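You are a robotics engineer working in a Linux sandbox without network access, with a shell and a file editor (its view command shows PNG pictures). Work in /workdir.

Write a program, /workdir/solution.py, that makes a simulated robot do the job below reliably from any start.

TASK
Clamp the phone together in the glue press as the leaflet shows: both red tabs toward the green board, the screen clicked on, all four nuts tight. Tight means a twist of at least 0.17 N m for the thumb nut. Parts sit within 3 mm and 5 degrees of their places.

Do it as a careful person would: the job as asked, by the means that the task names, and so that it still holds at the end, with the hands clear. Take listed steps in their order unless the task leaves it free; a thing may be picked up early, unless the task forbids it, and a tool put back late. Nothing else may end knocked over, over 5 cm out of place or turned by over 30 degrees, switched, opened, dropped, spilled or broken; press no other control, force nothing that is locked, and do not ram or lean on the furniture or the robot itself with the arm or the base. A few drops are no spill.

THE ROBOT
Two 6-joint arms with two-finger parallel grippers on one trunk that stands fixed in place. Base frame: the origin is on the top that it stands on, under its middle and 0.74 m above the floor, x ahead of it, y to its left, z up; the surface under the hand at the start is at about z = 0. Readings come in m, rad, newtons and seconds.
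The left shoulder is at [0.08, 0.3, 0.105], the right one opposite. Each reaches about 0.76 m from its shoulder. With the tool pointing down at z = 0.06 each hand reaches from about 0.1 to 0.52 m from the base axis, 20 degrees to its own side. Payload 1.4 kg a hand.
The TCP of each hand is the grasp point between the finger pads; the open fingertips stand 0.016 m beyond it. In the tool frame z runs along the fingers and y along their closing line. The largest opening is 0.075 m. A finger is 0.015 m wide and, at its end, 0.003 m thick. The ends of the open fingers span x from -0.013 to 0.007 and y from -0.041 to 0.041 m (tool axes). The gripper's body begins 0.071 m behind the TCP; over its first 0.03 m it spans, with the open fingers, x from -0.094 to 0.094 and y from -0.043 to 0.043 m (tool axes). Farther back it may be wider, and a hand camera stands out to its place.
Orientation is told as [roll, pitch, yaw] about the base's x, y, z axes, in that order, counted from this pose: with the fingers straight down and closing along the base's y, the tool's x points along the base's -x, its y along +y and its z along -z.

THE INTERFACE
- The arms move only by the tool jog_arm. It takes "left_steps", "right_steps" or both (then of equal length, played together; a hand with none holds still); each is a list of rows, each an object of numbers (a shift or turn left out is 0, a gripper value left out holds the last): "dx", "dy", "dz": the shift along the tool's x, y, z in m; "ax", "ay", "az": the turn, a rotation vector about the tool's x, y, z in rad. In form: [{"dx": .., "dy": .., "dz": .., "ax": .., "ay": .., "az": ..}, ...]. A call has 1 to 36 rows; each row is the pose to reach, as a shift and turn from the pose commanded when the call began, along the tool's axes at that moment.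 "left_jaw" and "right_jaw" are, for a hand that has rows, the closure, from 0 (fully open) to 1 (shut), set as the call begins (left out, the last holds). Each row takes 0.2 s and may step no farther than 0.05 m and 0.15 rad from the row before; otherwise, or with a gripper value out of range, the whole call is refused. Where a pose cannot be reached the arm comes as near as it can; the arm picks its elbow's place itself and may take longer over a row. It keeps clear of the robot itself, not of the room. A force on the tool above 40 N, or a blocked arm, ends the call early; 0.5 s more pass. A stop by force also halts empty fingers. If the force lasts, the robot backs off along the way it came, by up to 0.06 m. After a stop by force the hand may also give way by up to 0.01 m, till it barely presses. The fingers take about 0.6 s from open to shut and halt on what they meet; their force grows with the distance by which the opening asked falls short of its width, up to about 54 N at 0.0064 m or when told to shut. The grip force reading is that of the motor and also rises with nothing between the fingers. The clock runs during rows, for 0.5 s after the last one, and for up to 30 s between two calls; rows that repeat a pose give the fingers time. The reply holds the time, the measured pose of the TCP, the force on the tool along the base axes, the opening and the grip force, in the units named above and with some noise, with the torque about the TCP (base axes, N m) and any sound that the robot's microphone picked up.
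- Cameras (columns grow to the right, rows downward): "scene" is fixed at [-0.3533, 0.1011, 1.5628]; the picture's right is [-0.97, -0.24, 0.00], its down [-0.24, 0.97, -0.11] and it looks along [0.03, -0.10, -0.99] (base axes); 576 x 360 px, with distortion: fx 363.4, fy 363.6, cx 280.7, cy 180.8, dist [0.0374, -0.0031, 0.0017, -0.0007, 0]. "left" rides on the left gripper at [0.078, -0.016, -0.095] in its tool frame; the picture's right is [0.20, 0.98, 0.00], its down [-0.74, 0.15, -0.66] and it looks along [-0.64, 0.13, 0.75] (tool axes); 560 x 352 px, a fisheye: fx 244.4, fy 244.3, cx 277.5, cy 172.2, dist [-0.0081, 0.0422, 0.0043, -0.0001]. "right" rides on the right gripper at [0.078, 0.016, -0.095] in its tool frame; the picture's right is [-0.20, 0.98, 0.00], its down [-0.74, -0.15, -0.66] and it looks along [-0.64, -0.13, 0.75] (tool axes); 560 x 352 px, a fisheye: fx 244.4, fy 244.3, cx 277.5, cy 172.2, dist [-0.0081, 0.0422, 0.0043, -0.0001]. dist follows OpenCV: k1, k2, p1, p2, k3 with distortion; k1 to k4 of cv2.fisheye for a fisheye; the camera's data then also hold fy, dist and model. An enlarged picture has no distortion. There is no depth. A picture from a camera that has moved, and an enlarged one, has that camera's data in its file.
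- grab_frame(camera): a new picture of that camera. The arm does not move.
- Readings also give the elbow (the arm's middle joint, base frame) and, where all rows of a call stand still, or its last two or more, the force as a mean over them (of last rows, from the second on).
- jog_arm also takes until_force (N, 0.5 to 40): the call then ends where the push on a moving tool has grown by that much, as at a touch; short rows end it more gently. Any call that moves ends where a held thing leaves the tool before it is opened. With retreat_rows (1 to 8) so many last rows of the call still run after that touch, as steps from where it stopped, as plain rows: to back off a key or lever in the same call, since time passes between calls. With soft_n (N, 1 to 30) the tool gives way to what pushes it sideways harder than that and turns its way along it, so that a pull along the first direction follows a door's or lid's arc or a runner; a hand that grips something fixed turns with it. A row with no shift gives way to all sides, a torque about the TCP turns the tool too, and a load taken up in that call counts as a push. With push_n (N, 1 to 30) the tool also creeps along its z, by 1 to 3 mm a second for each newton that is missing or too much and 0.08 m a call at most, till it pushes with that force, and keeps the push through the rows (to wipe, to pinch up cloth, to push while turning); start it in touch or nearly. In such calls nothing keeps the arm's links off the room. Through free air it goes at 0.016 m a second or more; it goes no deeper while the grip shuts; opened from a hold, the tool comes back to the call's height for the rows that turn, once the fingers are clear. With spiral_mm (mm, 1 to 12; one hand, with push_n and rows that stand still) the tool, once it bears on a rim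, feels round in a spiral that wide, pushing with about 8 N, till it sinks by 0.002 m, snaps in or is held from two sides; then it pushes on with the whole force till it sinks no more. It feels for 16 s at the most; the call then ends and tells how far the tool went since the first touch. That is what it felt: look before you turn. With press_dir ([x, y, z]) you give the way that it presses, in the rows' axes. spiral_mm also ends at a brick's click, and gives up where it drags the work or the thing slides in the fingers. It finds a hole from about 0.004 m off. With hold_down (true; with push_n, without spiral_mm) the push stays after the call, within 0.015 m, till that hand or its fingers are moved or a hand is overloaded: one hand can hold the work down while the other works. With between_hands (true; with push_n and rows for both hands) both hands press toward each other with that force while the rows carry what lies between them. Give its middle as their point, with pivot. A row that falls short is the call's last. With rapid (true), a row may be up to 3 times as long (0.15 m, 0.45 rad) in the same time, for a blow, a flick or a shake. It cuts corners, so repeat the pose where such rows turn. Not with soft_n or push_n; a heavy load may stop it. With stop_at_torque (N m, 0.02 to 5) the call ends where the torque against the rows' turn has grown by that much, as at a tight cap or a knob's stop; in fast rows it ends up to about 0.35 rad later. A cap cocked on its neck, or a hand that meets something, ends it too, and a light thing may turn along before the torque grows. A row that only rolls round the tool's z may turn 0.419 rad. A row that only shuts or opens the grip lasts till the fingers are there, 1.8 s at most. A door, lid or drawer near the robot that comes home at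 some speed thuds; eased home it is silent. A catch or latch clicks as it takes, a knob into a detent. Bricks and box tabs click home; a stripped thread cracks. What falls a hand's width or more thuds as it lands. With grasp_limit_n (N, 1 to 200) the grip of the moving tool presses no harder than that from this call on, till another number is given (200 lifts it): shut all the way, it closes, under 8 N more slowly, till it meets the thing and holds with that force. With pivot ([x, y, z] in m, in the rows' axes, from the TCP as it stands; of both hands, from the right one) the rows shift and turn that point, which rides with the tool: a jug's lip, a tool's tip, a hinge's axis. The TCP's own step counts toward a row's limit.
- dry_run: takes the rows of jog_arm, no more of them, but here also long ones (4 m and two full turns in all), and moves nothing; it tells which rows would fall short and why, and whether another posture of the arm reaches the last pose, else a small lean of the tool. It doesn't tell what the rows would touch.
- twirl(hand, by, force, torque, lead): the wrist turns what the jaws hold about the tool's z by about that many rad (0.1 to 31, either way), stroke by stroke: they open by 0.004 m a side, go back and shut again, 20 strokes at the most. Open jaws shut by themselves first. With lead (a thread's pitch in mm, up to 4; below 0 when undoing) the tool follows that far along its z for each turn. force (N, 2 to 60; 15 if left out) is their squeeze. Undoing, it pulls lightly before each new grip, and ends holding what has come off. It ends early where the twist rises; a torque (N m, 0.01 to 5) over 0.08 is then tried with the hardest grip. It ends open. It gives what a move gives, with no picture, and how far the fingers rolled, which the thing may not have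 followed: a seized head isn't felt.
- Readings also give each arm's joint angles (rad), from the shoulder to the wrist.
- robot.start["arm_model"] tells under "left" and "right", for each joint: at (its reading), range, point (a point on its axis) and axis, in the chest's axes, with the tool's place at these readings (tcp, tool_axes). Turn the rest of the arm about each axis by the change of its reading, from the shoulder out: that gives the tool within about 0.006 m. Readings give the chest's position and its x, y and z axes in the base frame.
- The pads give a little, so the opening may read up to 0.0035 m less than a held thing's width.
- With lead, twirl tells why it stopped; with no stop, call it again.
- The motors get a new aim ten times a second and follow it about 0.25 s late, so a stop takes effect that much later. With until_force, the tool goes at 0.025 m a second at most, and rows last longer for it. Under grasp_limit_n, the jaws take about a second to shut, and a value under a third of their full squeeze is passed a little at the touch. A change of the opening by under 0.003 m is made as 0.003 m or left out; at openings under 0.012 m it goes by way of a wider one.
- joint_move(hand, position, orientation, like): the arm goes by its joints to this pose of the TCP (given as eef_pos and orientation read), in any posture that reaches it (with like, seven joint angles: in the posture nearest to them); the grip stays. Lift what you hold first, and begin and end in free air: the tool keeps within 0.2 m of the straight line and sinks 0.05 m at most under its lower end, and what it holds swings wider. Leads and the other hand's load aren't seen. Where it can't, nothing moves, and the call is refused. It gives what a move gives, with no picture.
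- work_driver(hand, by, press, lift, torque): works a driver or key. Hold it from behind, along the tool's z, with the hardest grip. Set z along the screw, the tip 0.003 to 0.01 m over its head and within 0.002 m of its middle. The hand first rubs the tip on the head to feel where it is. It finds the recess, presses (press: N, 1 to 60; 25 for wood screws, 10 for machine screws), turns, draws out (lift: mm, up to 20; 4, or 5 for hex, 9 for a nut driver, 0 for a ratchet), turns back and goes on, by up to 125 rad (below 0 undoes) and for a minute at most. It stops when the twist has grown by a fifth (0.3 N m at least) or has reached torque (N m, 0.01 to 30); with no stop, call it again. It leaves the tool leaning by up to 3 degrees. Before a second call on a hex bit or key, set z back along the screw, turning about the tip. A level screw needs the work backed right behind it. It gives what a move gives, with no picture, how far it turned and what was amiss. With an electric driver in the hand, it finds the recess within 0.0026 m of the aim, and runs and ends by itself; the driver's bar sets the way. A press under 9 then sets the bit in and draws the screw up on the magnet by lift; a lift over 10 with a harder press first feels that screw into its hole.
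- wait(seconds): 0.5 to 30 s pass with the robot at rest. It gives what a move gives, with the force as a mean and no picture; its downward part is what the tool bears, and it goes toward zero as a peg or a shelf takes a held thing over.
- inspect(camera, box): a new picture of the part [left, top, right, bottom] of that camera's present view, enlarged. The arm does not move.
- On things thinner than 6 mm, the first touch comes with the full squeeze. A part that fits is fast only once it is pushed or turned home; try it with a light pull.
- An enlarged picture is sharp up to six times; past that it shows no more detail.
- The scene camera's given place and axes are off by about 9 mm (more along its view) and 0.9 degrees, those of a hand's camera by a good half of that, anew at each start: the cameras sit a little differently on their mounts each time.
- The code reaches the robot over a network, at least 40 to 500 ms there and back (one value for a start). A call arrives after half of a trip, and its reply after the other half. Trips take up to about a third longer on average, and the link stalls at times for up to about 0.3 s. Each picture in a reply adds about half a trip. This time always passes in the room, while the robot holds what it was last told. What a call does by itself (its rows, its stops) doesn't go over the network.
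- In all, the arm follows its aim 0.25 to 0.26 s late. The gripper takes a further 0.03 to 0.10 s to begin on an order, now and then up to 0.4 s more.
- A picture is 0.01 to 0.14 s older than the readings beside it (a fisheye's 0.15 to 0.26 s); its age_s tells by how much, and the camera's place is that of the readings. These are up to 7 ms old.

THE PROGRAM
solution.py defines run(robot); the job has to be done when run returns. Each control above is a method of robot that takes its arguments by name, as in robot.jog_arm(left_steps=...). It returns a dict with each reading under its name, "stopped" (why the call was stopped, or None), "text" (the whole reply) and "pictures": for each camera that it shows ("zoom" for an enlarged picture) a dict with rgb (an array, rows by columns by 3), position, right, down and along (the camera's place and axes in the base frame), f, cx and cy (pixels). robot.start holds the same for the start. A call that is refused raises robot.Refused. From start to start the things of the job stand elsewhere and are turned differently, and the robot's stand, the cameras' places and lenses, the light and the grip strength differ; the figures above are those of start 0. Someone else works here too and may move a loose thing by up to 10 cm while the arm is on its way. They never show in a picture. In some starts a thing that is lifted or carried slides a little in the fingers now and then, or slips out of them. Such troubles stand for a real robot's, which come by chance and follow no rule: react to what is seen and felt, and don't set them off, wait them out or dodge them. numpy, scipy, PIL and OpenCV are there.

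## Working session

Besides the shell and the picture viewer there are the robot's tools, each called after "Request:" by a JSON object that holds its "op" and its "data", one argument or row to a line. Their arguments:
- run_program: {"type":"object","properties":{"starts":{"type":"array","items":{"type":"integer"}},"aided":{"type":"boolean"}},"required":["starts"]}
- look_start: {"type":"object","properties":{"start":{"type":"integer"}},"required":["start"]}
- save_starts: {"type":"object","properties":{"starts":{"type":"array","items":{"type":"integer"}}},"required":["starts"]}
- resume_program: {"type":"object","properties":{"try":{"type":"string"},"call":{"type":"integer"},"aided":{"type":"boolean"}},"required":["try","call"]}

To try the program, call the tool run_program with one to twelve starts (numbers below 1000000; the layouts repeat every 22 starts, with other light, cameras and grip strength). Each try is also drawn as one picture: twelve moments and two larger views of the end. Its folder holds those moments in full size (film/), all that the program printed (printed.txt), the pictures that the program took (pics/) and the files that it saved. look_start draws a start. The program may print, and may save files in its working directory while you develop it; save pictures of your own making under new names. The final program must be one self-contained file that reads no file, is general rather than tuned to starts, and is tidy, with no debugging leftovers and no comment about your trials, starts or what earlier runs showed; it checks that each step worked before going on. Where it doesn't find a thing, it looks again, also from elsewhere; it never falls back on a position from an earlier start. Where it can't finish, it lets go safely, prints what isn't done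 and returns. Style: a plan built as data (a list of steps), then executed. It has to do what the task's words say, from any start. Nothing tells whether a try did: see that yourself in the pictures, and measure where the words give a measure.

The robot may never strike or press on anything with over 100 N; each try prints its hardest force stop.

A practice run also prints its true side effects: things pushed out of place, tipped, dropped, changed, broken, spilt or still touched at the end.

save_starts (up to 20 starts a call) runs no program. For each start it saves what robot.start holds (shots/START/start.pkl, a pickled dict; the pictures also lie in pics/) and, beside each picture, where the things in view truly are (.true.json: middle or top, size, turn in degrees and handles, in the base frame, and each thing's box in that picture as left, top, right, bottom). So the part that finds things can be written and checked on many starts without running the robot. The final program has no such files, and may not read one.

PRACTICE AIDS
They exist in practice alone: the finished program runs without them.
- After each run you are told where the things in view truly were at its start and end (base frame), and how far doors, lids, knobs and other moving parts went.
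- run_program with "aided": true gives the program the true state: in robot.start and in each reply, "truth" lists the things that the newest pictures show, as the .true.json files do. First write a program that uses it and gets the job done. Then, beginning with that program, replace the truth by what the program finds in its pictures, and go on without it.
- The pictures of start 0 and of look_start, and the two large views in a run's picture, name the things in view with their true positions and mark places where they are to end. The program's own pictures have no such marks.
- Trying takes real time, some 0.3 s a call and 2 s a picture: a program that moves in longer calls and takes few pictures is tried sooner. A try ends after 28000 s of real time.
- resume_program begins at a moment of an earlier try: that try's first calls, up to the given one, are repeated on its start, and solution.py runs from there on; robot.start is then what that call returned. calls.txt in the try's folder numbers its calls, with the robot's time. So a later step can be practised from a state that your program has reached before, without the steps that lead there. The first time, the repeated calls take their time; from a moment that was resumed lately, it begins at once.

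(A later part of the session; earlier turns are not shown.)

Request:
{"op": "run_program", "data": {
  "starts": [15,19,7,6,9,3,4,13],
  "aided": true
}}

```text
start 15: the program ran to its end; ended at 7 s after 3 calls; force stops 0; side effects: none; picture: runs/021_start15/film.png
truly, at the start (base frame, m): end stop middle [0.436, 0.129, 0.013], turned -152.0 degrees; end stop middle [0.475, -0.018, 0.013], turned 11.0 degrees; open phone body middle [0.202, 0.377, 0.015], turned -107.0 degrees; slim battery middle [0.278, 0.202, 0.014], turned 17.0 degrees; press pad middle [0.24, -0.135, 0.016], turned -95.0 degrees; pressure plate middle [0.332, -0.143, 0.025], turned -95.0 degrees; clamp bar middle [0.404, -0.149, 0.017], turned -5.0 degrees; clamp bar middle [0.454, -0.154, 0.017], turned -5.0 degrees; replacement screen middle [0.293, 0.349, 0.013], turned -107.0 degrees; thumb nut middle [0.384, 0.057, 0.007], turned 173.0 degrees; thumb nut middle [0.335, -0.008, 0.007], turned -57.0 degrees; thumb nut middle [0.407, 0.204, 0.007], turned -168.0 degrees; parts rest middle [0.29, 0.349, 0.006], turned -107.0 degrees; parts rest middle [0.342, -0.144, 0.006], turned -95.0 degrees; leaflet middle [0.614, 0.11, 0.133], turned -90.0 degrees; scrap tray middle [0.37, 0.61, 0.012], turned -90.0 degrees
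truly, at the end (base frame, m): end stop middle [0.436, 0.129, 0.013], turned -152.0 degrees; end stop middle [0.475, -0.018, 0.013], turned 11.0 degrees; open phone body middle [0.202, 0.377, 0.015], turned -107.0 degrees; slim battery middle [0.278, 0.202, 0.014], turned 17.0 degrees; press pad middle [0.24, -0.135, 0.016], turned -95.0 degrees; pressure plate middle [0.332, -0.143, 0.025], turned -95.0 degrees; clamp bar middle [0.404, -0.149, 0.017], turned -5.0 degrees; clamp bar middle [0.454, -0.154, 0.017], turned -5.0 degrees; replacement screen middle [0.293, 0.349, 0.013], turned -107.0 degrees; thumb nut middle [0.384, 0.057, 0.007], turned 173.0 degrees; thumb nut middle [0.14, 0.226, 0.007], turned -164.0 degrees; thumb nut middle [0.335, -0.008, 0.007], turned -57.0 degrees; thumb nut middle [0.407, 0.204, 0.007], turned -168.0 degrees; cracked lcd middle [0.24, 0.62, 0.015], turned -90.0 degrees; parts rest middle [0.24, 0.62, 0.006], turned -90.0 degrees; parts rest middle [0.29, 0.349, 0.006], turned -107.0 degrees
Traceback (most recent call last):
  File "solution.py", line 2233, in logged_run
    try: job(ROBOT)
         ~~~^^^^^^^
  File "solution.py", line 2271, in job
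    if not attempt(robot, getattr(Worker, method.__name__), worker, *arguments, tries=6, mend=worker.recover):
           ~~~~~~~^^^^^^^^^^^^^^^^^^^^^^^^^^^^^^^^^^^^^^^^^^^^^^^^^^^^^^^^^^^^^^^^^^^^^^^^^^^^^^^^^^^^^^^^^^^
  File "solution.py", line 2159, in attempt
    action(*arguments)
    ~~~~~~^^^^^^^^^^^^
  File "solution.py", line 1653, in get_ready
    bench.calibrate(arm)
    ~~~~~~~~~~~~~~~^^^^^
  File "solution.py", line 1278, in calibrate
    say('  press', round(fit.support, 2), fit.count, mm(gap(fit.pose, self.press.pose)))
    ~~~^^^^^^^^^^^^^^^^^^^^^^^^^^^^^^^^^^^^^^^^^^^^^^^^^^^^^^^^^^^^^^^^^^^^^^^^^^^^^^^^^
  File "solution.py", line 2228, in say
    print('[#%d t=%.0f r=%.0f]' % (len(ROBOT.log) - 1, ROBOT.t, _tm.time() - ROBOT.t0), *a)
    ~~~~~^^^^^^^^^^^^^^^^^^^^^^^^^^^^^^^^^^^^^^^^^^^^^^^^^^^^^^^^^^^^^^^^^^^^^^^^^^^^^^^^^^
  File "solution.py", line 2199, in print
    if not QUIET or str(a[0]).startswith(('Trouble', 'Traceback')) or 'DONE' in a or any(str(x).startswith('Not done') for x in a): _bi.print(*a)
                                                                      ^^^^^^^^^^^
ValueError: The truth value of an array with more than one element is ambiguous. Use a.any() or a.all()

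start 19: the program ran to its end; ended at 7 s after 3 calls; force stops 0; side effects: none; picture: runs/021_start19/film.png
truly, at the start (base frame, m): end stop middle [0.368, 0.24, 0.013], turned -165.0 degrees; end stop middle [0.331, 0.078, 0.013], turned -95.0 degrees; open phone body middle [0.111, 0.483, 0.015], turned -104.0 degrees; slim battery middle [0.259, 0.33, 0.002], turned 179.0 degrees; press pad middle [0.233, -0.037, 0.016], turned -87.0 degrees; pressure plate middle [0.144, 0.134, 0.019], turned 48.0 degrees; clamp bar middle [0.398, -0.03, 0.017], turned 3.0 degrees; clamp bar middle [0.448, -0.028, 0.017], turned 3.0 degrees; replacement screen middle [0.204, 0.46, 0.013], turned -104.0 degrees; thumb nut middle [0.475, 0.122, 0.007], turned 127.0 degrees; thumb nut middle [0.476, 0.372, 0.007], turned 36.0 degrees; thumb nut middle [0.367, 0.521, 0.007], turned 92.0 degrees; thumb nut middle [0.519, -0.035, 0.007], turned -120.0 degrees; leaflet middle [0.614, 0.21, 0.133], turned -90.0 degrees; parts rest middle [0.201, 0.46, 0.006], turned -104.0 degrees; parts rest middle [0.336, -0.033, 0.006], turned -87.0 degrees
truly, at the end (base frame, m): end stop middle [0.368, 0.24, 0.013], turned -165.0 degrees; end stop middle [0.331, 0.078, 0.013], turned -95.0 degrees; open phone body middle [0.111, 0.483, 0.015], turned -104.0 degrees; slim battery middle [0.259, 0.33, 0.002], turned 179.0 degrees; press pad middle [0.233, -0.037, 0.016], turned -87.0 degrees; pressure plate middle [0.144, 0.134, 0.019], turned 48.0 degrees; clamp bar middle [0.398, -0.03, 0.017], turned 3.0 degrees; clamp bar middle [0.448, -0.028, 0.017], turned 3.0 degrees; replacement screen middle [0.204, 0.46, 0.013], turned -104.0 degrees; thumb nut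 middle [0.475, 0.122, 0.007], turned 127.0 degrees; thumb nut middle [0.476, 0.372, 0.007], turned 36.0 degrees; thumb nut middle [0.367, 0.521, 0.007], turned 92.0 degrees; thumb nut middle [0.519, -0.035, 0.007], turned -120.0 degrees; parts rest middle [0.201, 0.46, 0.006], turned -104.0 degrees; parts rest middle [0.336, -0.033, 0.006], turned -87.0 degrees; cracked lcd middle [0.24, 0.72, 0.015], turned -90.0 degrees
Traceback (most recent call last):
  File "solution.py", line 2233, in logged_run
    try: job(ROBOT)
         ~~~^^^^^^^
  File "solution.py", line 2271, in job
    if not attempt(robot, getattr(Worker, method.__name__), worker, *arguments, tries=6, mend=worker.recover):
           ~~~~~~~^^^^^^^^^^^^^^^^^^^^^^^^^^^^^^^^^^^^^^^^^^^^^^^^^^^^^^^^^^^^^^^^^^^^^^^^^^^^^^^^^^^^^^^^^^^
  File "solution.py", line 2159, in attempt
    action(*arguments)
    ~~~~~~^^^^^^^^^^^^
  File "solution.py", line 1653, in get_ready
    bench.calibrate(arm)
    ~~~~~~~~~~~~~~~^^^^^
  File "solution.py", line 1278, in calibrate
    say('  press', round(fit.support, 2), fit.count, mm(gap(fit.pose, self.press.pose)))
    ~~~^^^^^^^^^^^^^^^^^^^^^^^^^^^^^^^^^^^^^^^^^^^^^^^^^^^^^^^^^^^^^^^^^^^^^^^^^^^^^^^^^
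  File "solution.py", line 2228, in say
    print('[#%d t=%.0f r=%.0f]' % (len(ROBOT.log) - 1, ROBOT.t, _tm.time() - ROBOT.t0), *a)
    ~~~~~^^^^^^^^^^^^^^^^^^^^^^^^^^^^^^^^^^^^^^^^^^^^^^^^^^^^^^^^^^^^^^^^^^^^^^^^^^^^^^^^^^
  File "solution.py", line 2199, in print
    if not QUIET or str(a[0]).startswith(('Trouble', 'Traceback')) or 'DONE' in a or any(str(x).startswith('Not done') for x in a): _bi.print(*a)
                                                                      ^^^^^^^^^^^
ValueError: The truth value of an array with more than one element is ambiguous. Use a.any() or a.all()

start 7: the program ran to its end; ended at 9 s after 3 calls; force stops 0; side effects: none; picture: runs/021_start7/film.png
truly, at the start (base frame, m): end stop middle [0.35, 0.034, 0.013], turned 114.0 degrees; end stop middle [0.417, 0.002, 0.013], turned -45.0 degrees; open phone body middle [0.433, 0.438, 0.015], turned -126.0 degrees; slim battery middle [0.504, 0.1, 0.002], turned -84.0 degrees; press pad middle [0.161, 0.045, 0.016], turned -135.0 degrees; pressure plate middle [0.232, 0.215, 0.013], turned -130.0 degrees; clamp bar middle [0.277, -0.072, 0.017], turned -45.0 degrees; clamp bar middle [0.313, -0.107, 0.017], turned -45.0 degrees; replacement screen middle [0.511, 0.382, 0.013], turned -126.0 degrees; thumb nut middle [0.514, 0.186, 0.007], turned -4.0 degrees; thumb nut middle [0.422, 0.113, 0.007], turned 141.0 degrees; thumb nut middle [0.384, -0.23, 0.007], turned -161.0 degrees; thumb nut middle [0.121, -0.064, 0.007], turned 23.0 degrees; parts rest middle [0.509, 0.384, 0.006], turned -126.0 degrees; parts rest middle [0.233, -0.028, 0.006], turned -135.0 degrees; leaflet middle [0.573, -0.064, 0.133], turned -135.0 degrees
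truly, at the end (base frame, m): end stop middle [0.35, 0.034, 0.013], turned 114.0 degrees; end stop middle [0.417, 0.002, 0.013], turned -45.0 degrees; open phone body middle [0.433, 0.438, 0.015], turned -126.0 degrees; slim battery middle [0.504, 0.1, 0.002], turned -84.0 degrees; press pad middle [0.161, 0.045, 0.016], turned -135.0 degrees; pressure plate middle [0.232, 0.215, 0.013], turned -130.0 degrees; clamp bar middle [0.277, -0.072, 0.017], turned -45.0 degrees; clamp bar middle [0.313, -0.107, 0.017], turned -45.0 degrees; replacement screen middle [0.511, 0.382, 0.013], turned -126.0 degrees; thumb nut middle [0.514, 0.186, 0.007], turned -4.0 degrees; thumb nut middle [0.422, 0.113, 0.007], turned 141.0 degrees; thumb nut middle [0.121, -0.064, 0.007], turned 23.0 degrees; parts rest middle [0.233, -0.028, 0.006], turned -135.0 degrees; leaflet middle [0.573, -0.064, 0.133], turned -135.0 degrees; parts rest middle [0.509, 0.384, 0.006], turned -126.0 degrees
Traceback (most recent call last):
  File "solution.py", line 2233, in logged_run
    try: job(ROBOT)
         ~~~^^^^^^^
  File "solution.py", line 2271, in job
    if not attempt(robot, getattr(Worker, method.__name__), worker, *arguments, tries=6, mend=worker.recover):
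           ~~~~~~~^^^^^^^^^^^^^^^^^^^^^^^^^^^^^^^^^^^^^^^^^^^^^^^^^^^^^^^^^^^^^^^^^^^^^^^^^^^^^^^^^^^^^^^^^^^
  File "solution.py", line 2159, in attempt
    action(*arguments)
    ~~~~~~^^^^^^^^^^^^
  File "solution.py", line 1653, in get_ready
    bench.calibrate(arm)
    ~~~~~~~~~~~~~~~^^^^^
  File "solution.py", line 1278, in calibrate
    say('  press', round(fit.support, 2), fit.count, mm(gap(fit.pose, self.press.pose)))
    ~~~^^^^^^^^^^^^^^^^^^^^^^^^^^^^^^^^^^^^^^^^^^^^^^^^^^^^^^^^^^^^^^^^^^^^^^^^^^^^^^^^^
  File "solution.py", line 2228, in say
    print('[#%d t=%.0f r=%.0f]' % (len(ROBOT.log) - 1, ROBOT.t, _tm.time() - ROBOT.t0), *a)
    ~~~~~^^^^^^^^^^^^^^^^^^^^^^^^^^^^^^^^^^^^^^^^^^^^^^^^^^^^^^^^^^^^^^^^^^^^^^^^^^^^^^^^^^
  File "solution.py", line 2199, in print
    if not QUIET or str(a[0]).startswith(('Trouble', 'Traceback')) or 'DONE' in a or any(str(x).startswith('Not done') for x in a): _bi.print(*a)
                                                                      ^^^^^^^^^^^
ValueError: The truth value of an array with more than one element is ambiguous. Use a.any() or a.all()

start 6: the program ran to its end; ended at 7 s after 3 calls; force stops 0; side effects: none; picture: runs/021_start6/film.png
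truly, at the start (base frame, m): end stop middle [0.394, 0.181, 0.013], turned -99.0 degrees; end stop middle [0.365, 0.095, 0.013], turned 12.0 degrees; open phone body middle [0.263, 0.284, 0.015], turned -81.0 degrees; slim battery middle [0.37, 0.39, 0.01], turned 72.0 degrees; press pad middle [0.233, -0.173, 0.016], turned -83.0 degrees; pressure plate middle [0.325, -0.161, 0.025], turned -83.0 degrees; clamp bar middle [0.396, -0.152, 0.017], turned 7.0 degrees; clamp bar middle [0.446, -0.145, 0.017], turned 7.0 degrees; replacement screen middle [0.358, 0.298, 0.013], turned -81.0 degrees; thumb nut middle [0.466, 0.017, 0.007], turned 178.0 degrees; thumb nut middle [0.444, 0.068, 0.007], turned -167.0 degrees; parts rest middle [0.355, 0.298, 0.006], turned -81.0 degrees; parts rest middle [0.335, -0.16, 0.006], turned -83.0 degrees; scrap tray middle [0.37, 0.56, 0.012], turned -90.0 degrees; leaflet middle [0.614, 0.06, 0.133], turned -90.0 degrees; cracked lcd middle [0.24, 0.57, 0.015], turned -90.0 degrees
truly, at the end (base frame, m): end stop middle [0.394, 0.181, 0.013], turned -99.0 degrees; end stop middle [0.365, 0.095, 0.013], turned 12.0 degrees; open phone body middle [0.263, 0.284, 0.015], turned -81.0 degrees; slim battery middle [0.37, 0.39, 0.01], turned 72.0 degrees; press pad middle [0.233, -0.173, 0.016], turned -83.0 degrees; pressure plate middle [0.325, -0.161, 0.025], turned -83.0 degrees; clamp bar middle [0.396, -0.152, 0.017], turned 7.0 degrees; clamp bar middle [0.446, -0.145, 0.017], turned 7.0 degrees; replacement screen middle [0.358, 0.298, 0.013], turned -81.0 degrees; thumb nut middle [0.185, 0.16, 0.007], turned -24.0 degrees; thumb nut middle [0.466, 0.017, 0.007], turned 178.0 degrees; thumb nut middle [0.444, 0.068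, 0.007], turned -167.0 degrees; cracked lcd middle [0.24, 0.57, 0.015], turned -90.0 degrees; parts rest middle [0.24, 0.57, 0.006], turned -90.0 degrees; parts rest middle [0.335, -0.16, 0.006], turned -83.0 degrees; scrap tray middle [0.37, 0.56, 0.012], turned -90.0 degrees
Traceback (most recent call last):
  File "solution.py", line 2233, in logged_run
    try: job(ROBOT)
         ~~~^^^^^^^
  File "solution.py", line 2271, in job
    if not attempt(robot, getattr(Worker, method.__name__), worker, *arguments, tries=6, mend=worker.recover):
           ~~~~~~~^^^^^^^^^^^^^^^^^^^^^^^^^^^^^^^^^^^^^^^^^^^^^^^^^^^^^^^^^^^^^^^^^^^^^^^^^^^^^^^^^^^^^^^^^^^
  File "solution.py", line 2159, in attempt
    action(*arguments)
    ~~~~~~^^^^^^^^^^^^
  File "solution.py", line 1653, in get_ready
    bench.calibrate(arm)
    ~~~~~~~~~~~~~~~^^^^^
  File "solution.py", line 1278, in calibrate
    say('  press', round(fit.support, 2), fit.count, mm(gap(fit.pose, self.press.pose)))
    ~~~^^^^^^^^^^^^^^^^^^^^^^^^^^^^^^^^^^^^^^^^^^^^^^^^^^^^^^^^^^^^^^^^^^^^^^^^^^^^^^^^^
  File "solution.py", line 2228, in say
    print('[#%d t=%.0f r=%.0f]' % (len(ROBOT.log) - 1, ROBOT.t, _tm.time() - ROBOT.t0), *a)
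    ~~~~~^^^^^^^^^^^^^^^^^^^^^^^^^^^^^^^^^^^^^^^^^^^^^^^^^^^^^^^^^^^^^^^^^^^^^^^^^^^^^^^^^^
  File "solution.py", line 2199, in print
    if not QUIET or str(a[0]).startswith(('Trouble', 'Traceback')) or 'DONE' in a or any(str(x).startswith('Not done') for x in a): _bi.print(*a)
                                                                      ^^^^^^^^^^^
ValueError: The truth value of an array with more than one element is ambiguous. Use a.any() or a.all()

start 9: the program ran to its end; ended at 7 s after 3 calls; force stops 0; side effects: none; picture: runs/021_start9/film.png
truly, at the start (base frame, m): end stop middle [0.435, 0.069, 0.013], turned 9.0 degrees; end stop middle [0.468, -0.045, 0.013], turned 27.0 degrees; open phone body middle [0.236, 0.23, 0.015], turned -74.0 degrees; slim battery middle [0.334, 0.217, 0.016], turned 133.0 degrees; press pad middle [0.261, -0.277, 0.016], turned -67.0 degrees; pressure plate middle [0.347, -0.241, 0.025], turned -67.0 degrees; clamp bar middle [0.413, -0.213, 0.017], turned 23.0 degrees; clamp bar middle [0.459, -0.194, 0.017], turned 23.0 degrees; replacement screen middle [0.328, 0.257, 0.013], turned -74.0 degrees; thumb nut middle [0.435, 0.141, 0.007], turned -50.0 degrees; thumb nut middle [0.382, 0.002, 0.007], turned -89.0 degrees; thumb nut middle [0.341, 0.086, 0.007], turned 178.0 degrees; parts rest middle [0.356, -0.237, 0.006], turned -67.0 degrees; parts rest middle [0.325, 0.256, 0.006], turned -74.0 degrees; scrap tray middle [0.37, 0.51, 0.012], turned -90.0 degrees; cracked lcd middle [0.24, 0.52, 0.015], turned -90.0 degrees
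truly, at the end (base frame, m): end stop middle [0.435, 0.069, 0.013], turned 9.0 degrees; end stop middle [0.468, -0.045, 0.013], turned 27.0 degrees; open phone body middle [0.236, 0.23, 0.015], turned -74.0 degrees; slim battery middle [0.334, 0.217, 0.016], turned 133.0 degrees; press pad middle [0.261, -0.277, 0.016], turned -67.0 degrees; pressure plate middle [0.347, -0.241, 0.025], turned -67.0 degrees; clamp bar middle [0.413, -0.213, 0.017], turned 23.0 degrees; clamp bar middle [0.459, -0.194, 0.017], turned 23.0 degrees; replacement screen middle [0.328, 0.257, 0.013], turned -74.0 degrees; thumb nut middle [0.435, 0.141, 0.007], turned -50.0 degrees; thumb nut middle [0.382, 0.002, 0.007], turned -89.0 degrees; thumb nut middle [0.341, 0.086, 0.007], turned 178.0 degrees; cracked lcd middle [0.24, 0.52, 0.015], turned -90.0 degrees; parts rest middle [0.24, 0.52, 0.006], turned -90.0 degrees; cover thumb screw middle [0.255, 0.657, 0.044], turned -90.0 degrees; scrap tray middle [0.37, 0.51, 0.012], turned -90.0 degrees
Traceback (most recent call last):
  File "solution.py", line 2233, in logged_run
    try: job(ROBOT)
         ~~~^^^^^^^
  File "solution.py", line 2271, in job
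    if not attempt(robot, getattr(Worker, method.__name__), worker, *arguments, tries=6, mend=worker.recover):
           ~~~~~~~^^^^^^^^^^^^^^^^^^^^^^^^^^^^^^^^^^^^^^^^^^^^^^^^^^^^^^^^^^^^^^^^^^^^^^^^^^^^^^^^^^^^^^^^^^^
  File "solution.py", line 2159, in attempt
    action(*arguments)
    ~~~~~~^^^^^^^^^^^^
  File "solution.py", line 1653, in get_ready
    bench.calibrate(arm)
    ~~~~~~~~~~~~~~~^^^^^
  File "solution.py", line 1278, in calibrate
    say('  press', round(fit.support, 2), fit.count, mm(gap(fit.pose, self.press.pose)))
    ~~~^^^^^^^^^^^^^^^^^^^^^^^^^^^^^^^^^^^^^^^^^^^^^^^^^^^^^^^^^^^^^^^^^^^^^^^^^^^^^^^^^
  File "solution.py", line 2228, in say
    print('[#%d t=%.0f r=%.0f]' % (len(ROBOT.log) - 1, ROBOT.t, _tm.time() - ROBOT.t0), *a)
    ~~~~~^^^^^^^^^^^^^^^^^^^^^^^^^^^^^^^^^^^^^^^^^^^^^^^^^^^^^^^^^^^^^^^^^^^^^^^^^^^^^^^^^^
  File "solution.py", line 2199, in print
    if not QUIET or str(a[0]).startswith(('Trouble', 'Traceback')) or 'DONE' in a or any(str(x).startswith('Not done') for x in a): _bi.print(*a)
                                                                      ^^^^^^^^^^^
ValueError: The truth value of an array with more than one element is ambiguous. Use a.any() or a.all()

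start 3: the program ran to its end; ended at 7 s after 3 calls; force stops 0; side effects: none; picture: runs/021_start3/film.png
truly, at the start (base frame, m): end stop middle [0.391, 0.469, 0.013], turned -110.0 degrees; end stop middle [0.435, 0.106, 0.013], turned 173.0 degrees; open phone body middle [0.183, 0.324, 0.015], turned -97.0 degrees; slim battery middle [0.346, 0.192, 0.01], turned -163.0 degrees; press pad middle [0.139, -0.092, 0.016], turned -114.0 degrees; pressure plate middle [0.197, -0.216, 0.019], turned 78.0 degrees; clamp bar middle [0.29, -0.158, 0.017], turned -24.0 degrees; clamp bar middle [0.336, -0.178, 0.017], turned -24.0 degrees; replacement screen middle [0.278, 0.313, 0.013], turned -97.0 degrees; thumb nut middle [0.181, 0.035, 0.007], turned -155.0 degrees; thumb nut middle [0.464, 0.22, 0.007], turned -168.0 degrees; thumb nut middle [0.127, 0.124, 0.007], turned -157.0 degrees; thumb nut middle [0.411, -0.234, 0.007], turned -173.0 degrees; parts rest middle [0.275, 0.313, 0.006], turned -97.0 degrees; leaflet middle [0.608, 0.129, 0.133], turned -91.0 degrees; parts rest middle [0.233, -0.134, 0.006], turned -114.0 degrees
truly, at the end (base frame, m): end stop middle [0.391, 0.469, 0.013], turned -110.0 degrees; end stop middle [0.435, 0.106, 0.013], turned 173.0 degrees; open phone body middle [0.183, 0.324, 0.015], turned -97.0 degrees; slim battery middle [0.346, 0.192, 0.01], turned -163.0 degrees; press pad middle [0.139, -0.092, 0.016], turned -114.0 degrees; pressure plate middle [0.197, -0.216, 0.019], turned 78.0 degrees; clamp bar middle [0.29, -0.158, 0.017], turned -24.0 degrees; clamp bar middle [0.336, -0.178, 0.017], turned -24.0 degrees; replacement screen middle [0.278, 0.313, 0.013], turned -97.0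 degrees; thumb nut middle [0.181, 0.035, 0.007], turned -155.0 degrees; thumb nut middle [0.464, 0.22, 0.007], turned -168.0 degrees; thumb nut middle [0.127, 0.124, 0.007], turned -157.0 degrees; parts rest middle [0.233, -0.134, 0.006], turned -114.0 degrees; cracked lcd middle [0.24, 0.62, 0.015], turned -90.0 degrees; parts rest middle [0.24, 0.62, 0.006], turned -90.0 degrees; parts rest middle [0.275, 0.313, 0.006], turned -97.0 degrees
Traceback (most recent call last):
  File "solution.py", line 2233, in logged_run
    try: job(ROBOT)
         ~~~^^^^^^^
  File "solution.py", line 2271, in job
    if not attempt(robot, getattr(Worker, method.__name__), worker, *arguments, tries=6, mend=worker.recover):
           ~~~~~~~^^^^^^^^^^^^^^^^^^^^^^^^^^^^^^^^^^^^^^^^^^^^^^^^^^^^^^^^^^^^^^^^^^^^^^^^^^^^^^^^^^^^^^^^^^^
  File "solution.py", line 2159, in attempt
    action(*arguments)
    ~~~~~~^^^^^^^^^^^^
  File "solution.py", line 1653, in get_ready
    bench.calibrate(arm)
    ~~~~~~~~~~~~~~~^^^^^
  File "solution.py", line 1278, in calibrate
    say('  press', round(fit.support, 2), fit.count, mm(gap(fit.pose, self.press.pose)))
    ~~~^^^^^^^^^^^^^^^^^^^^^^^^^^^^^^^^^^^^^^^^^^^^^^^^^^^^^^^^^^^^^^^^^^^^^^^^^^^^^^^^^
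  File "solution.py", line 2228, in say
    print('[#%d t=%.0f r=%.0f]' % (len(ROBOT.log) - 1, ROBOT.t, _tm.time() - ROBOT.t0), *a)
    ~~~~~^^^^^^^^^^^^^^^^^^^^^^^^^^^^^^^^^^^^^^^^^^^^^^^^^^^^^^^^^^^^^^^^^^^^^^^^^^^^^^^^^^
  File "solution.py", line 2199, in print
    if not QUIET or str(a[0]).startswith(('Trouble', 'Traceback')) or 'DONE' in a or any(str(x).startswith('Not done') for x in a): _bi.print(*a)
                                                                      ^^^^^^^^^^^
ValueError: The truth value of an array with more than one element is ambiguous. Use a.any() or a.all()

start 4: the program ran to its end; ended at 8 s after 3 calls; force stops 0; side effects: none; picture: runs/021_start4/film.png
truly, at the start (base frame, m): end stop middle [0.413, 0.084, 0.013], turned -92.0 degrees; end stop middle [0.406, 0.004, 0.013], turned -53.0 degrees; open phone body middle [0.246, 0.317, 0.015], turned -87.0 degrees; slim battery middle [0.403, 0.192, 0.002], turned -23.0 degrees; press pad middle [0.193, -0.12, 0.016], turned -103.0 degrees; pressure plate middle [0.284, -0.141, 0.025], turned -103.0 degrees; clamp bar middle [0.354, -0.157, 0.017], turned -13.0 degrees; clamp bar middle [0.403, -0.168, 0.017], turned -13.0 degrees; replacement screen middle [0.341, 0.322, 0.013], turned -87.0 degrees; thumb nut middle [0.261, 0.222, 0.007], turned -17.0 degrees; thumb nut middle [0.474, 0.181, 0.007], turned -29.0 degrees; thumb nut middle [0.148, 0.114, 0.007], turned 19.0 degrees; thumb nut middle [0.097, 0.126, 0.007], turned -135.0 degrees; parts rest middle [0.338, 0.322, 0.006], turned -87.0 degrees; parts rest middle [0.293, -0.143, 0.006], turned -103.0 degrees; leaflet middle [0.608, 0.12, 0.133], turned -92.0 degrees
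truly, at the end (base frame, m): end stop middle [0.413, 0.084, 0.013], turned -92.0 degrees; end stop middle [0.406, 0.004, 0.013], turned -53.0 degrees; open phone body middle [0.246, 0.317, 0.015], turned -87.0 degrees; slim battery middle [0.403, 0.192, 0.002], turned -23.0 degrees; press pad middle [0.193, -0.12, 0.016], turned -103.0 degrees; pressure plate middle [0.284, -0.141, 0.025], turned -103.0 degrees; clamp bar middle [0.354, -0.157, 0.017], turned -13.0 degrees; clamp bar middle [0.403, -0.168, 0.017], turned -13.0 degrees; replacement screen middle [0.341, 0.322, 0.013], turned -87.0 degrees; thumb nut middle [0.261, 0.222, 0.007], turned -17.0 degrees; thumb nut middle [0.474, 0.181, 0.007], turned -29.0 degrees; thumb nut middle [0.148, 0.114, 0.007], turned 19.0 degrees; thumb nut middle [0.097, 0.126, 0.007], turned -135.0 degrees; cracked lcd middle [0.24, 0.62, 0.015], turned -90.0 degrees; parts rest middle [0.24, 0.62, 0.006], turned -90.0 degrees; parts rest middle [0.293, -0.143, 0.006], turned -103.0 degrees
Traceback (most recent call last):
  File "solution.py", line 2233, in logged_run
    try: job(ROBOT)
         ~~~^^^^^^^
  File "solution.py", line 2271, in job
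    if not attempt(robot, getattr(Worker, method.__name__), worker, *arguments, tries=6, mend=worker.recover):
           ~~~~~~~^^^^^^^^^^^^^^^^^^^^^^^^^^^^^^^^^^^^^^^^^^^^^^^^^^^^^^^^^^^^^^^^^^^^^^^^^^^^^^^^^^^^^^^^^^^
  File "solution.py", line 2159, in attempt
    action(*arguments)
    ~~~~~~^^^^^^^^^^^^
  File "solution.py", line 1653, in get_ready
    bench.calibrate(arm)
    ~~~~~~~~~~~~~~~^^^^^
  File "solution.py", line 1278, in calibrate
    say('  press', round(fit.support, 2), fit.count, mm(gap(fit.pose, self.press.pose)))
    ~~~^^^^^^^^^^^^^^^^^^^^^^^^^^^^^^^^^^^^^^^^^^^^^^^^^^^^^^^^^^^^^^^^^^^^^^^^^^^^^^^^^
  File "solution.py", line 2228, in say
    print('[#%d t=%.0f r=%.0f]' % (len(ROBOT.log) - 1, ROBOT.t, _tm.time() - ROBOT.t0), *a)
    ~~~~~^^^^^^^^^^^^^^^^^^^^^^^^^^^^^^^^^^^^^^^^^^^^^^^^^^^^^^^^^^^^^^^^^^^^^^^^^^^^^^^^^^
  File "solution.py", line 2199, in print
    if not QUIET or str(a[0]).startswith(('Trouble', 'Traceback')) or 'DONE' in a or any(str(x).startswith('Not done') for x in a): _bi.print(*a)
                                                                      ^^^^^^^^^^^
ValueError: The truth value of an array with more than one element is ambiguous. Use a.any() or a.all()

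start 13: the program ran to its end; ended at 7 s after 3 calls; force stops 0; side effects: none; picture: runs/021_start13/film.png
truly, at the start (base frame, m): end stop middle [0.37, 0.109, 0.013], turned -45.0 degrees; end stop middle [0.396, -0.029, 0.013], turned 91.0 degrees; open phone body middle [0.239, 0.339, 0.015], turned -104.0 degrees; slim battery middle [0.414, 0.336, 0.011], turned -44.0 degrees; press pad middle [0.195, -0.208, 0.016], turned -93.0 degrees; pressure plate middle [0.184, 0.002, 0.021], turned 102.0 degrees; clamp bar middle [0.36, -0.216, 0.017], turned -3.0 degrees; clamp bar middle [0.41, -0.218, 0.017], turned -3.0 degrees; replacement screen middle [0.332, 0.317, 0.013], turned -104.0 degrees; thumb nut middle [0.133, 0.144, 0.007], turned 13.0 degrees; thumb nut middle [0.243, -0.1, 0.007], turned 0.0 degrees; thumb nut middle [0.42, 0.216, 0.007], turned -131.0 degrees; thumb nut middle [0.448, 0.097, 0.007], turned 170.0 degrees; parts rest middle [0.329, 0.318, 0.006], turned -104.0 degrees; parts rest middle [0.298, -0.213, 0.006], turned -93.0 degrees; scrap tray middle [0.37, 0.56, 0.012], turned -90.0 degrees
truly, at the end (base frame, m): end stop middle [0.37, 0.109, 0.013], turned -45.0 degrees; end stop middle [0.396, -0.029, 0.013], turned 91.0 degrees; open phone body middle [0.239, 0.339, 0.015], turned -104.0 degrees; slim battery middle [0.414, 0.336, 0.011], turned -44.0 degrees; press pad middle [0.195, -0.208, 0.016], turned -93.0 degrees; pressure plate middle [0.184, 0.002, 0.021], turned 102.0 degrees; clamp bar middle [0.36, -0.216, 0.017], turned -3.0 degrees; clamp bar middle [0.41, -0.218, 0.017], turned -3.0 degrees; replacement screen middle [0.332, 0.317, 0.013], turned -104.0 degrees; thumb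 nut middle [0.133, 0.144, 0.007], turned 13.0 degrees; thumb nut middle [0.243, -0.1, 0.007], turned 0.0 degrees; thumb nut middle [0.42, 0.216, 0.007], turned -131.0 degrees; thumb nut middle [0.448, 0.097, 0.007], turned 170.0 degrees; cracked lcd middle [0.24, 0.57, 0.015], turned -90.0 degrees; parts rest middle [0.24, 0.57, 0.006], turned -90.0 degrees; parts rest middle [0.298, -0.213, 0.006], turned -93.0 degrees
Traceback (most recent call last):
  File "solution.py", line 2233, in logged_run
    try: job(ROBOT)
         ~~~^^^^^^^
  File "solution.py", line 2271, in job
    if not attempt(robot, getattr(Worker, method.__name__), worker, *arguments, tries=6, mend=worker.recover):
           ~~~~~~~^^^^^^^^^^^^^^^^^^^^^^^^^^^^^^^^^^^^^^^^^^^^^^^^^^^^^^^^^^^^^^^^^^^^^^^^^^^^^^^^^^^^^^^^^^^
  File "solution.py", line 2159, in attempt
    action(*arguments)
    ~~~~~~^^^^^^^^^^^^
  File "solution.py", line 1653, in get_ready
    bench.calibrate(arm)
    ~~~~~~~~~~~~~~~^^^^^
  File "solution.py", line 1278, in calibrate
    say('  press', round(fit.support, 2), fit.count, mm(gap(fit.pose, self.press.pose)))
    ~~~^^^^^^^^^^^^^^^^^^^^^^^^^^^^^^^^^^^^^^^^^^^^^^^^^^^^^^^^^^^^^^^^^^^^^^^^^^^^^^^^^
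  File "solution.py", line 2228, in say
    print('[#%d t=%.0f r=%.0f]' % (len(ROBOT.log) - 1, ROBOT.t, _tm.time() - ROBOT.t0), *a)
    ~~~~~^^^^^^^^^^^^^^^^^^^^^^^^^^^^^^^^^^^^^^^^^^^^^^^^^^^^^^^^^^^^^^^^^^^^^^^^^^^^^^^^^^
  File "solution.py", line 2199, in print
    if not QUIET or str(a[0]).startswith(('Trouble', 'Traceback')) or 'DONE' in a or any(str(x).startswith('Not done') for x in a): _bi.print(*a)
                                                                      ^^^^^^^^^^^
ValueError: The truth value of an array with more than one element is ambiguous. Use a.any() or a.all()
```

```bash
cd /workdir; cat dev/wrap.py; cat dev/full.py; cat dev/build.sh; wc -l dev/p*.py
```

```text
# ================= development wrapper (not part of the solution)
import pickle as _pk, time as _tm, os as _os, zlib as _zl, traceback as _tb
np.set_printoptions(precision=4, suppress=True, linewidth=170)
def _pack(r):
    r = dict(r)
    if r.get('pictures'):
        r['pictures'] = {k: {**p, 'rgb': cv2.imencode('.png', p['rgb'])[1]} for k, p in r['pictures'].items()}
    return r
def _unpack(r):
    r = dict(r)
    if r.get('pictures'):
        r['pictures'] = {k: {**p, 'rgb': cv2.imdecode(p['rgb'], 1)} for k, p in r['pictures'].items()}
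    return r
class EndOfLog(BaseException): pass
import builtins as _bi
QUIET = False
def print(*a, **k):
    if QUIET:
        with open('say.txt', 'a') as f: _bi.print(*a, file=f)
    if not QUIET or str(a[0]).startswith(('Trouble', 'Traceback')) or 'DONE' in a or any(str(x).startswith('Not done') for x in a): _bi.print(*a)
class Logged:
    def __init__(s, robot, old=None, upto=None):
        s.real, s.old, s.upto, s.log, s.t0 = robot, old, upto, [], _tm.time()
        s.start = _unpack(old[0][2]) if old else robot.start
        s.Refused = getattr(robot, 'Refused', ValueError)
        s.log.append(('start', {}, _pack(s.start), 0)); s.t = 0; s.last = s.start
    def __getattr__(s, name):
        def call(**kw):
            n = len(s.log)
            if s.old and n < len(s.old) and (s.upto is None or n <= s.upto):
                if s.old[n][0] != name: print('REPLAY DIVERGES at', n, name, s.old[n][0]); raise EndOfLog()
                s.log.append(s.old[n]); r = s.old[n][2]
                if isinstance(r, str): raise s.Refused(r)
                r = _unpack(r)
            elif s.real is None: raise EndOfLog()
            else:
                try: r = getattr(s.real, name)(**kw)
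                except s.Refused as e:
                    s.log.append((name, kw, str(e), _tm.time() - s.t0)); print('#%d REFUSED' % n, e); raise
                s.log.append((name, kw, _pack(r), _tm.time() - s.t0))
            s.t = r.get('t', s.t)
            if 't' in r: s.last = r
            odd = [l for l in r.get('text', '').split('\n') if l and not l.startswith(('t:', 'left_', 'right_', 'chest', 'left joints', 'right joints', 'every row')) and 'stops so far' not in l]
            if (odd or r.get('stopped')) and name not in ('inspect', 'grab_frame', 'dry_run'): print('#%d' % n, name, ' | '.join(odd)[:260].replace('; the commanded pose', '\t').split('\t')[0], r.get('heard') or '')
            return r
        return call
    def save(s): _pk.dump(s.log, open('log.pkl', 'wb'))
def say(*a):
    print('[#%d t=%.0f r=%.0f]' % (len(ROBOT.log) - 1, ROBOT.t, _tm.time() - ROBOT.t0), *a)
def mm(step): return (np.asarray(step) * [1e3, 1e3, 1e3, 57.3, 57.3, 57.3]).round(2)
def logged_run(robot, job, old=None, upto=None):
    global ROBOT, QUIET
    ROBOT = Logged(robot, old, upto); QUIET = robot is not None and not old
    try: job(ROBOT)
    except EndOfLog: print('end of log')
    except Exception: print(_tb.format_exc())
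    finally:
        say('end')
        if robot is not None: ROBOT.save()
import io as _io
def _names(): return {id(v): k for k, v in globals().items() if isinstance(v, (Kind, Model, Logged)) or isinstance(v, type) and v.__module__ == Kind.__module__ and k == v.__name__ and k[0] != '_' and not hasattr(__import__('builtins'), k)}
def dump_state(state, path):
    names = _names()
    class P(_pk.Pickler):
        def persistent_id(s, o): return 'Worker.' + o.__name__ if type(o).__name__ == 'function' else names.get(id(o))
    with open(path, 'wb') as f: P(f).dump(state)
def load_state(path):
    class U(_pk.Unpickler):
        def persistent_load(s, k): return eval(k)
    return U(open(path, 'rb')).load()
def checkpoint(state):
    dump_state(state, 'ck_%03d.pkl' % (len(ROBOT.log) - 1))
def resumed_run(robot, job, run, n):
    """job(robot, state) from the checkpoint after call n of an earlier try"""
    global ROBOT, QUIET
    import glob; QUIET = robot is not None
    d = glob.glob('/workdir/runs/%s*/' % run)[0]; old = _pk.load(open(d + 'log.pkl', 'rb'))
    ROBOT = Logged(robot, old, n if robot is not None else None); ROBOT.log = old[:n + 1]
    ROBOT.last = next(_unpack(e[2]) for e in ROBOT.log[::-1] if not isinstance(e[2], str) and 't' in e[2]); ROBOT.t = ROBOT.last['t']
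    try: job(ROBOT, load_state(d + 'ck_%03d.pkl' % n))
    except EndOfLog: print('end of log')
    except Exception: print(_tb.format_exc())
    finally:
        say('end')
        if robot is not None: ROBOT.save()
def job(robot, state=None):
    global W
    worker, plan = state or (Worker(robot), make_plan()); W = worker
    while plan:
        name, method, *arguments = plan[0]
        say('=====', name, 'cpu %.0f' % _tm.process_time())
        if not attempt(robot, getattr(Worker, method.__name__), worker, *arguments, tries=6, mend=worker.recover):
            break
        plan.pop(0); checkpoint((worker, plan)); ROBOT.save() if ROBOT.real else None
    attempt(robot, worker.withdraw, tries=2, mend=worker.recover)
    say("Not done: " + "; ".join(step[0] for step in plan[:2]) if plan else "DONE", 'cpu %.0f' % _tm.process_time())
def run(robot): logged_run(robot, job)
#!/bin/sh
cd /workdir; cat dev/p[0-9]*.py dev/wrap.py "$@" > solution.py; python -c "import ast;ast.parse(open('solution.py').read())"
   117 dev/p0_geom.py
   129 dev/p1_model.py
   128 dev/p2_parts.py
   394 dev/p3_vision.py
   296 dev/p4_arm.py
   372 dev/p5_bench.py
   178 dev/p6_grasp.py
   564 dev/p7_work.py
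  2178 total
```

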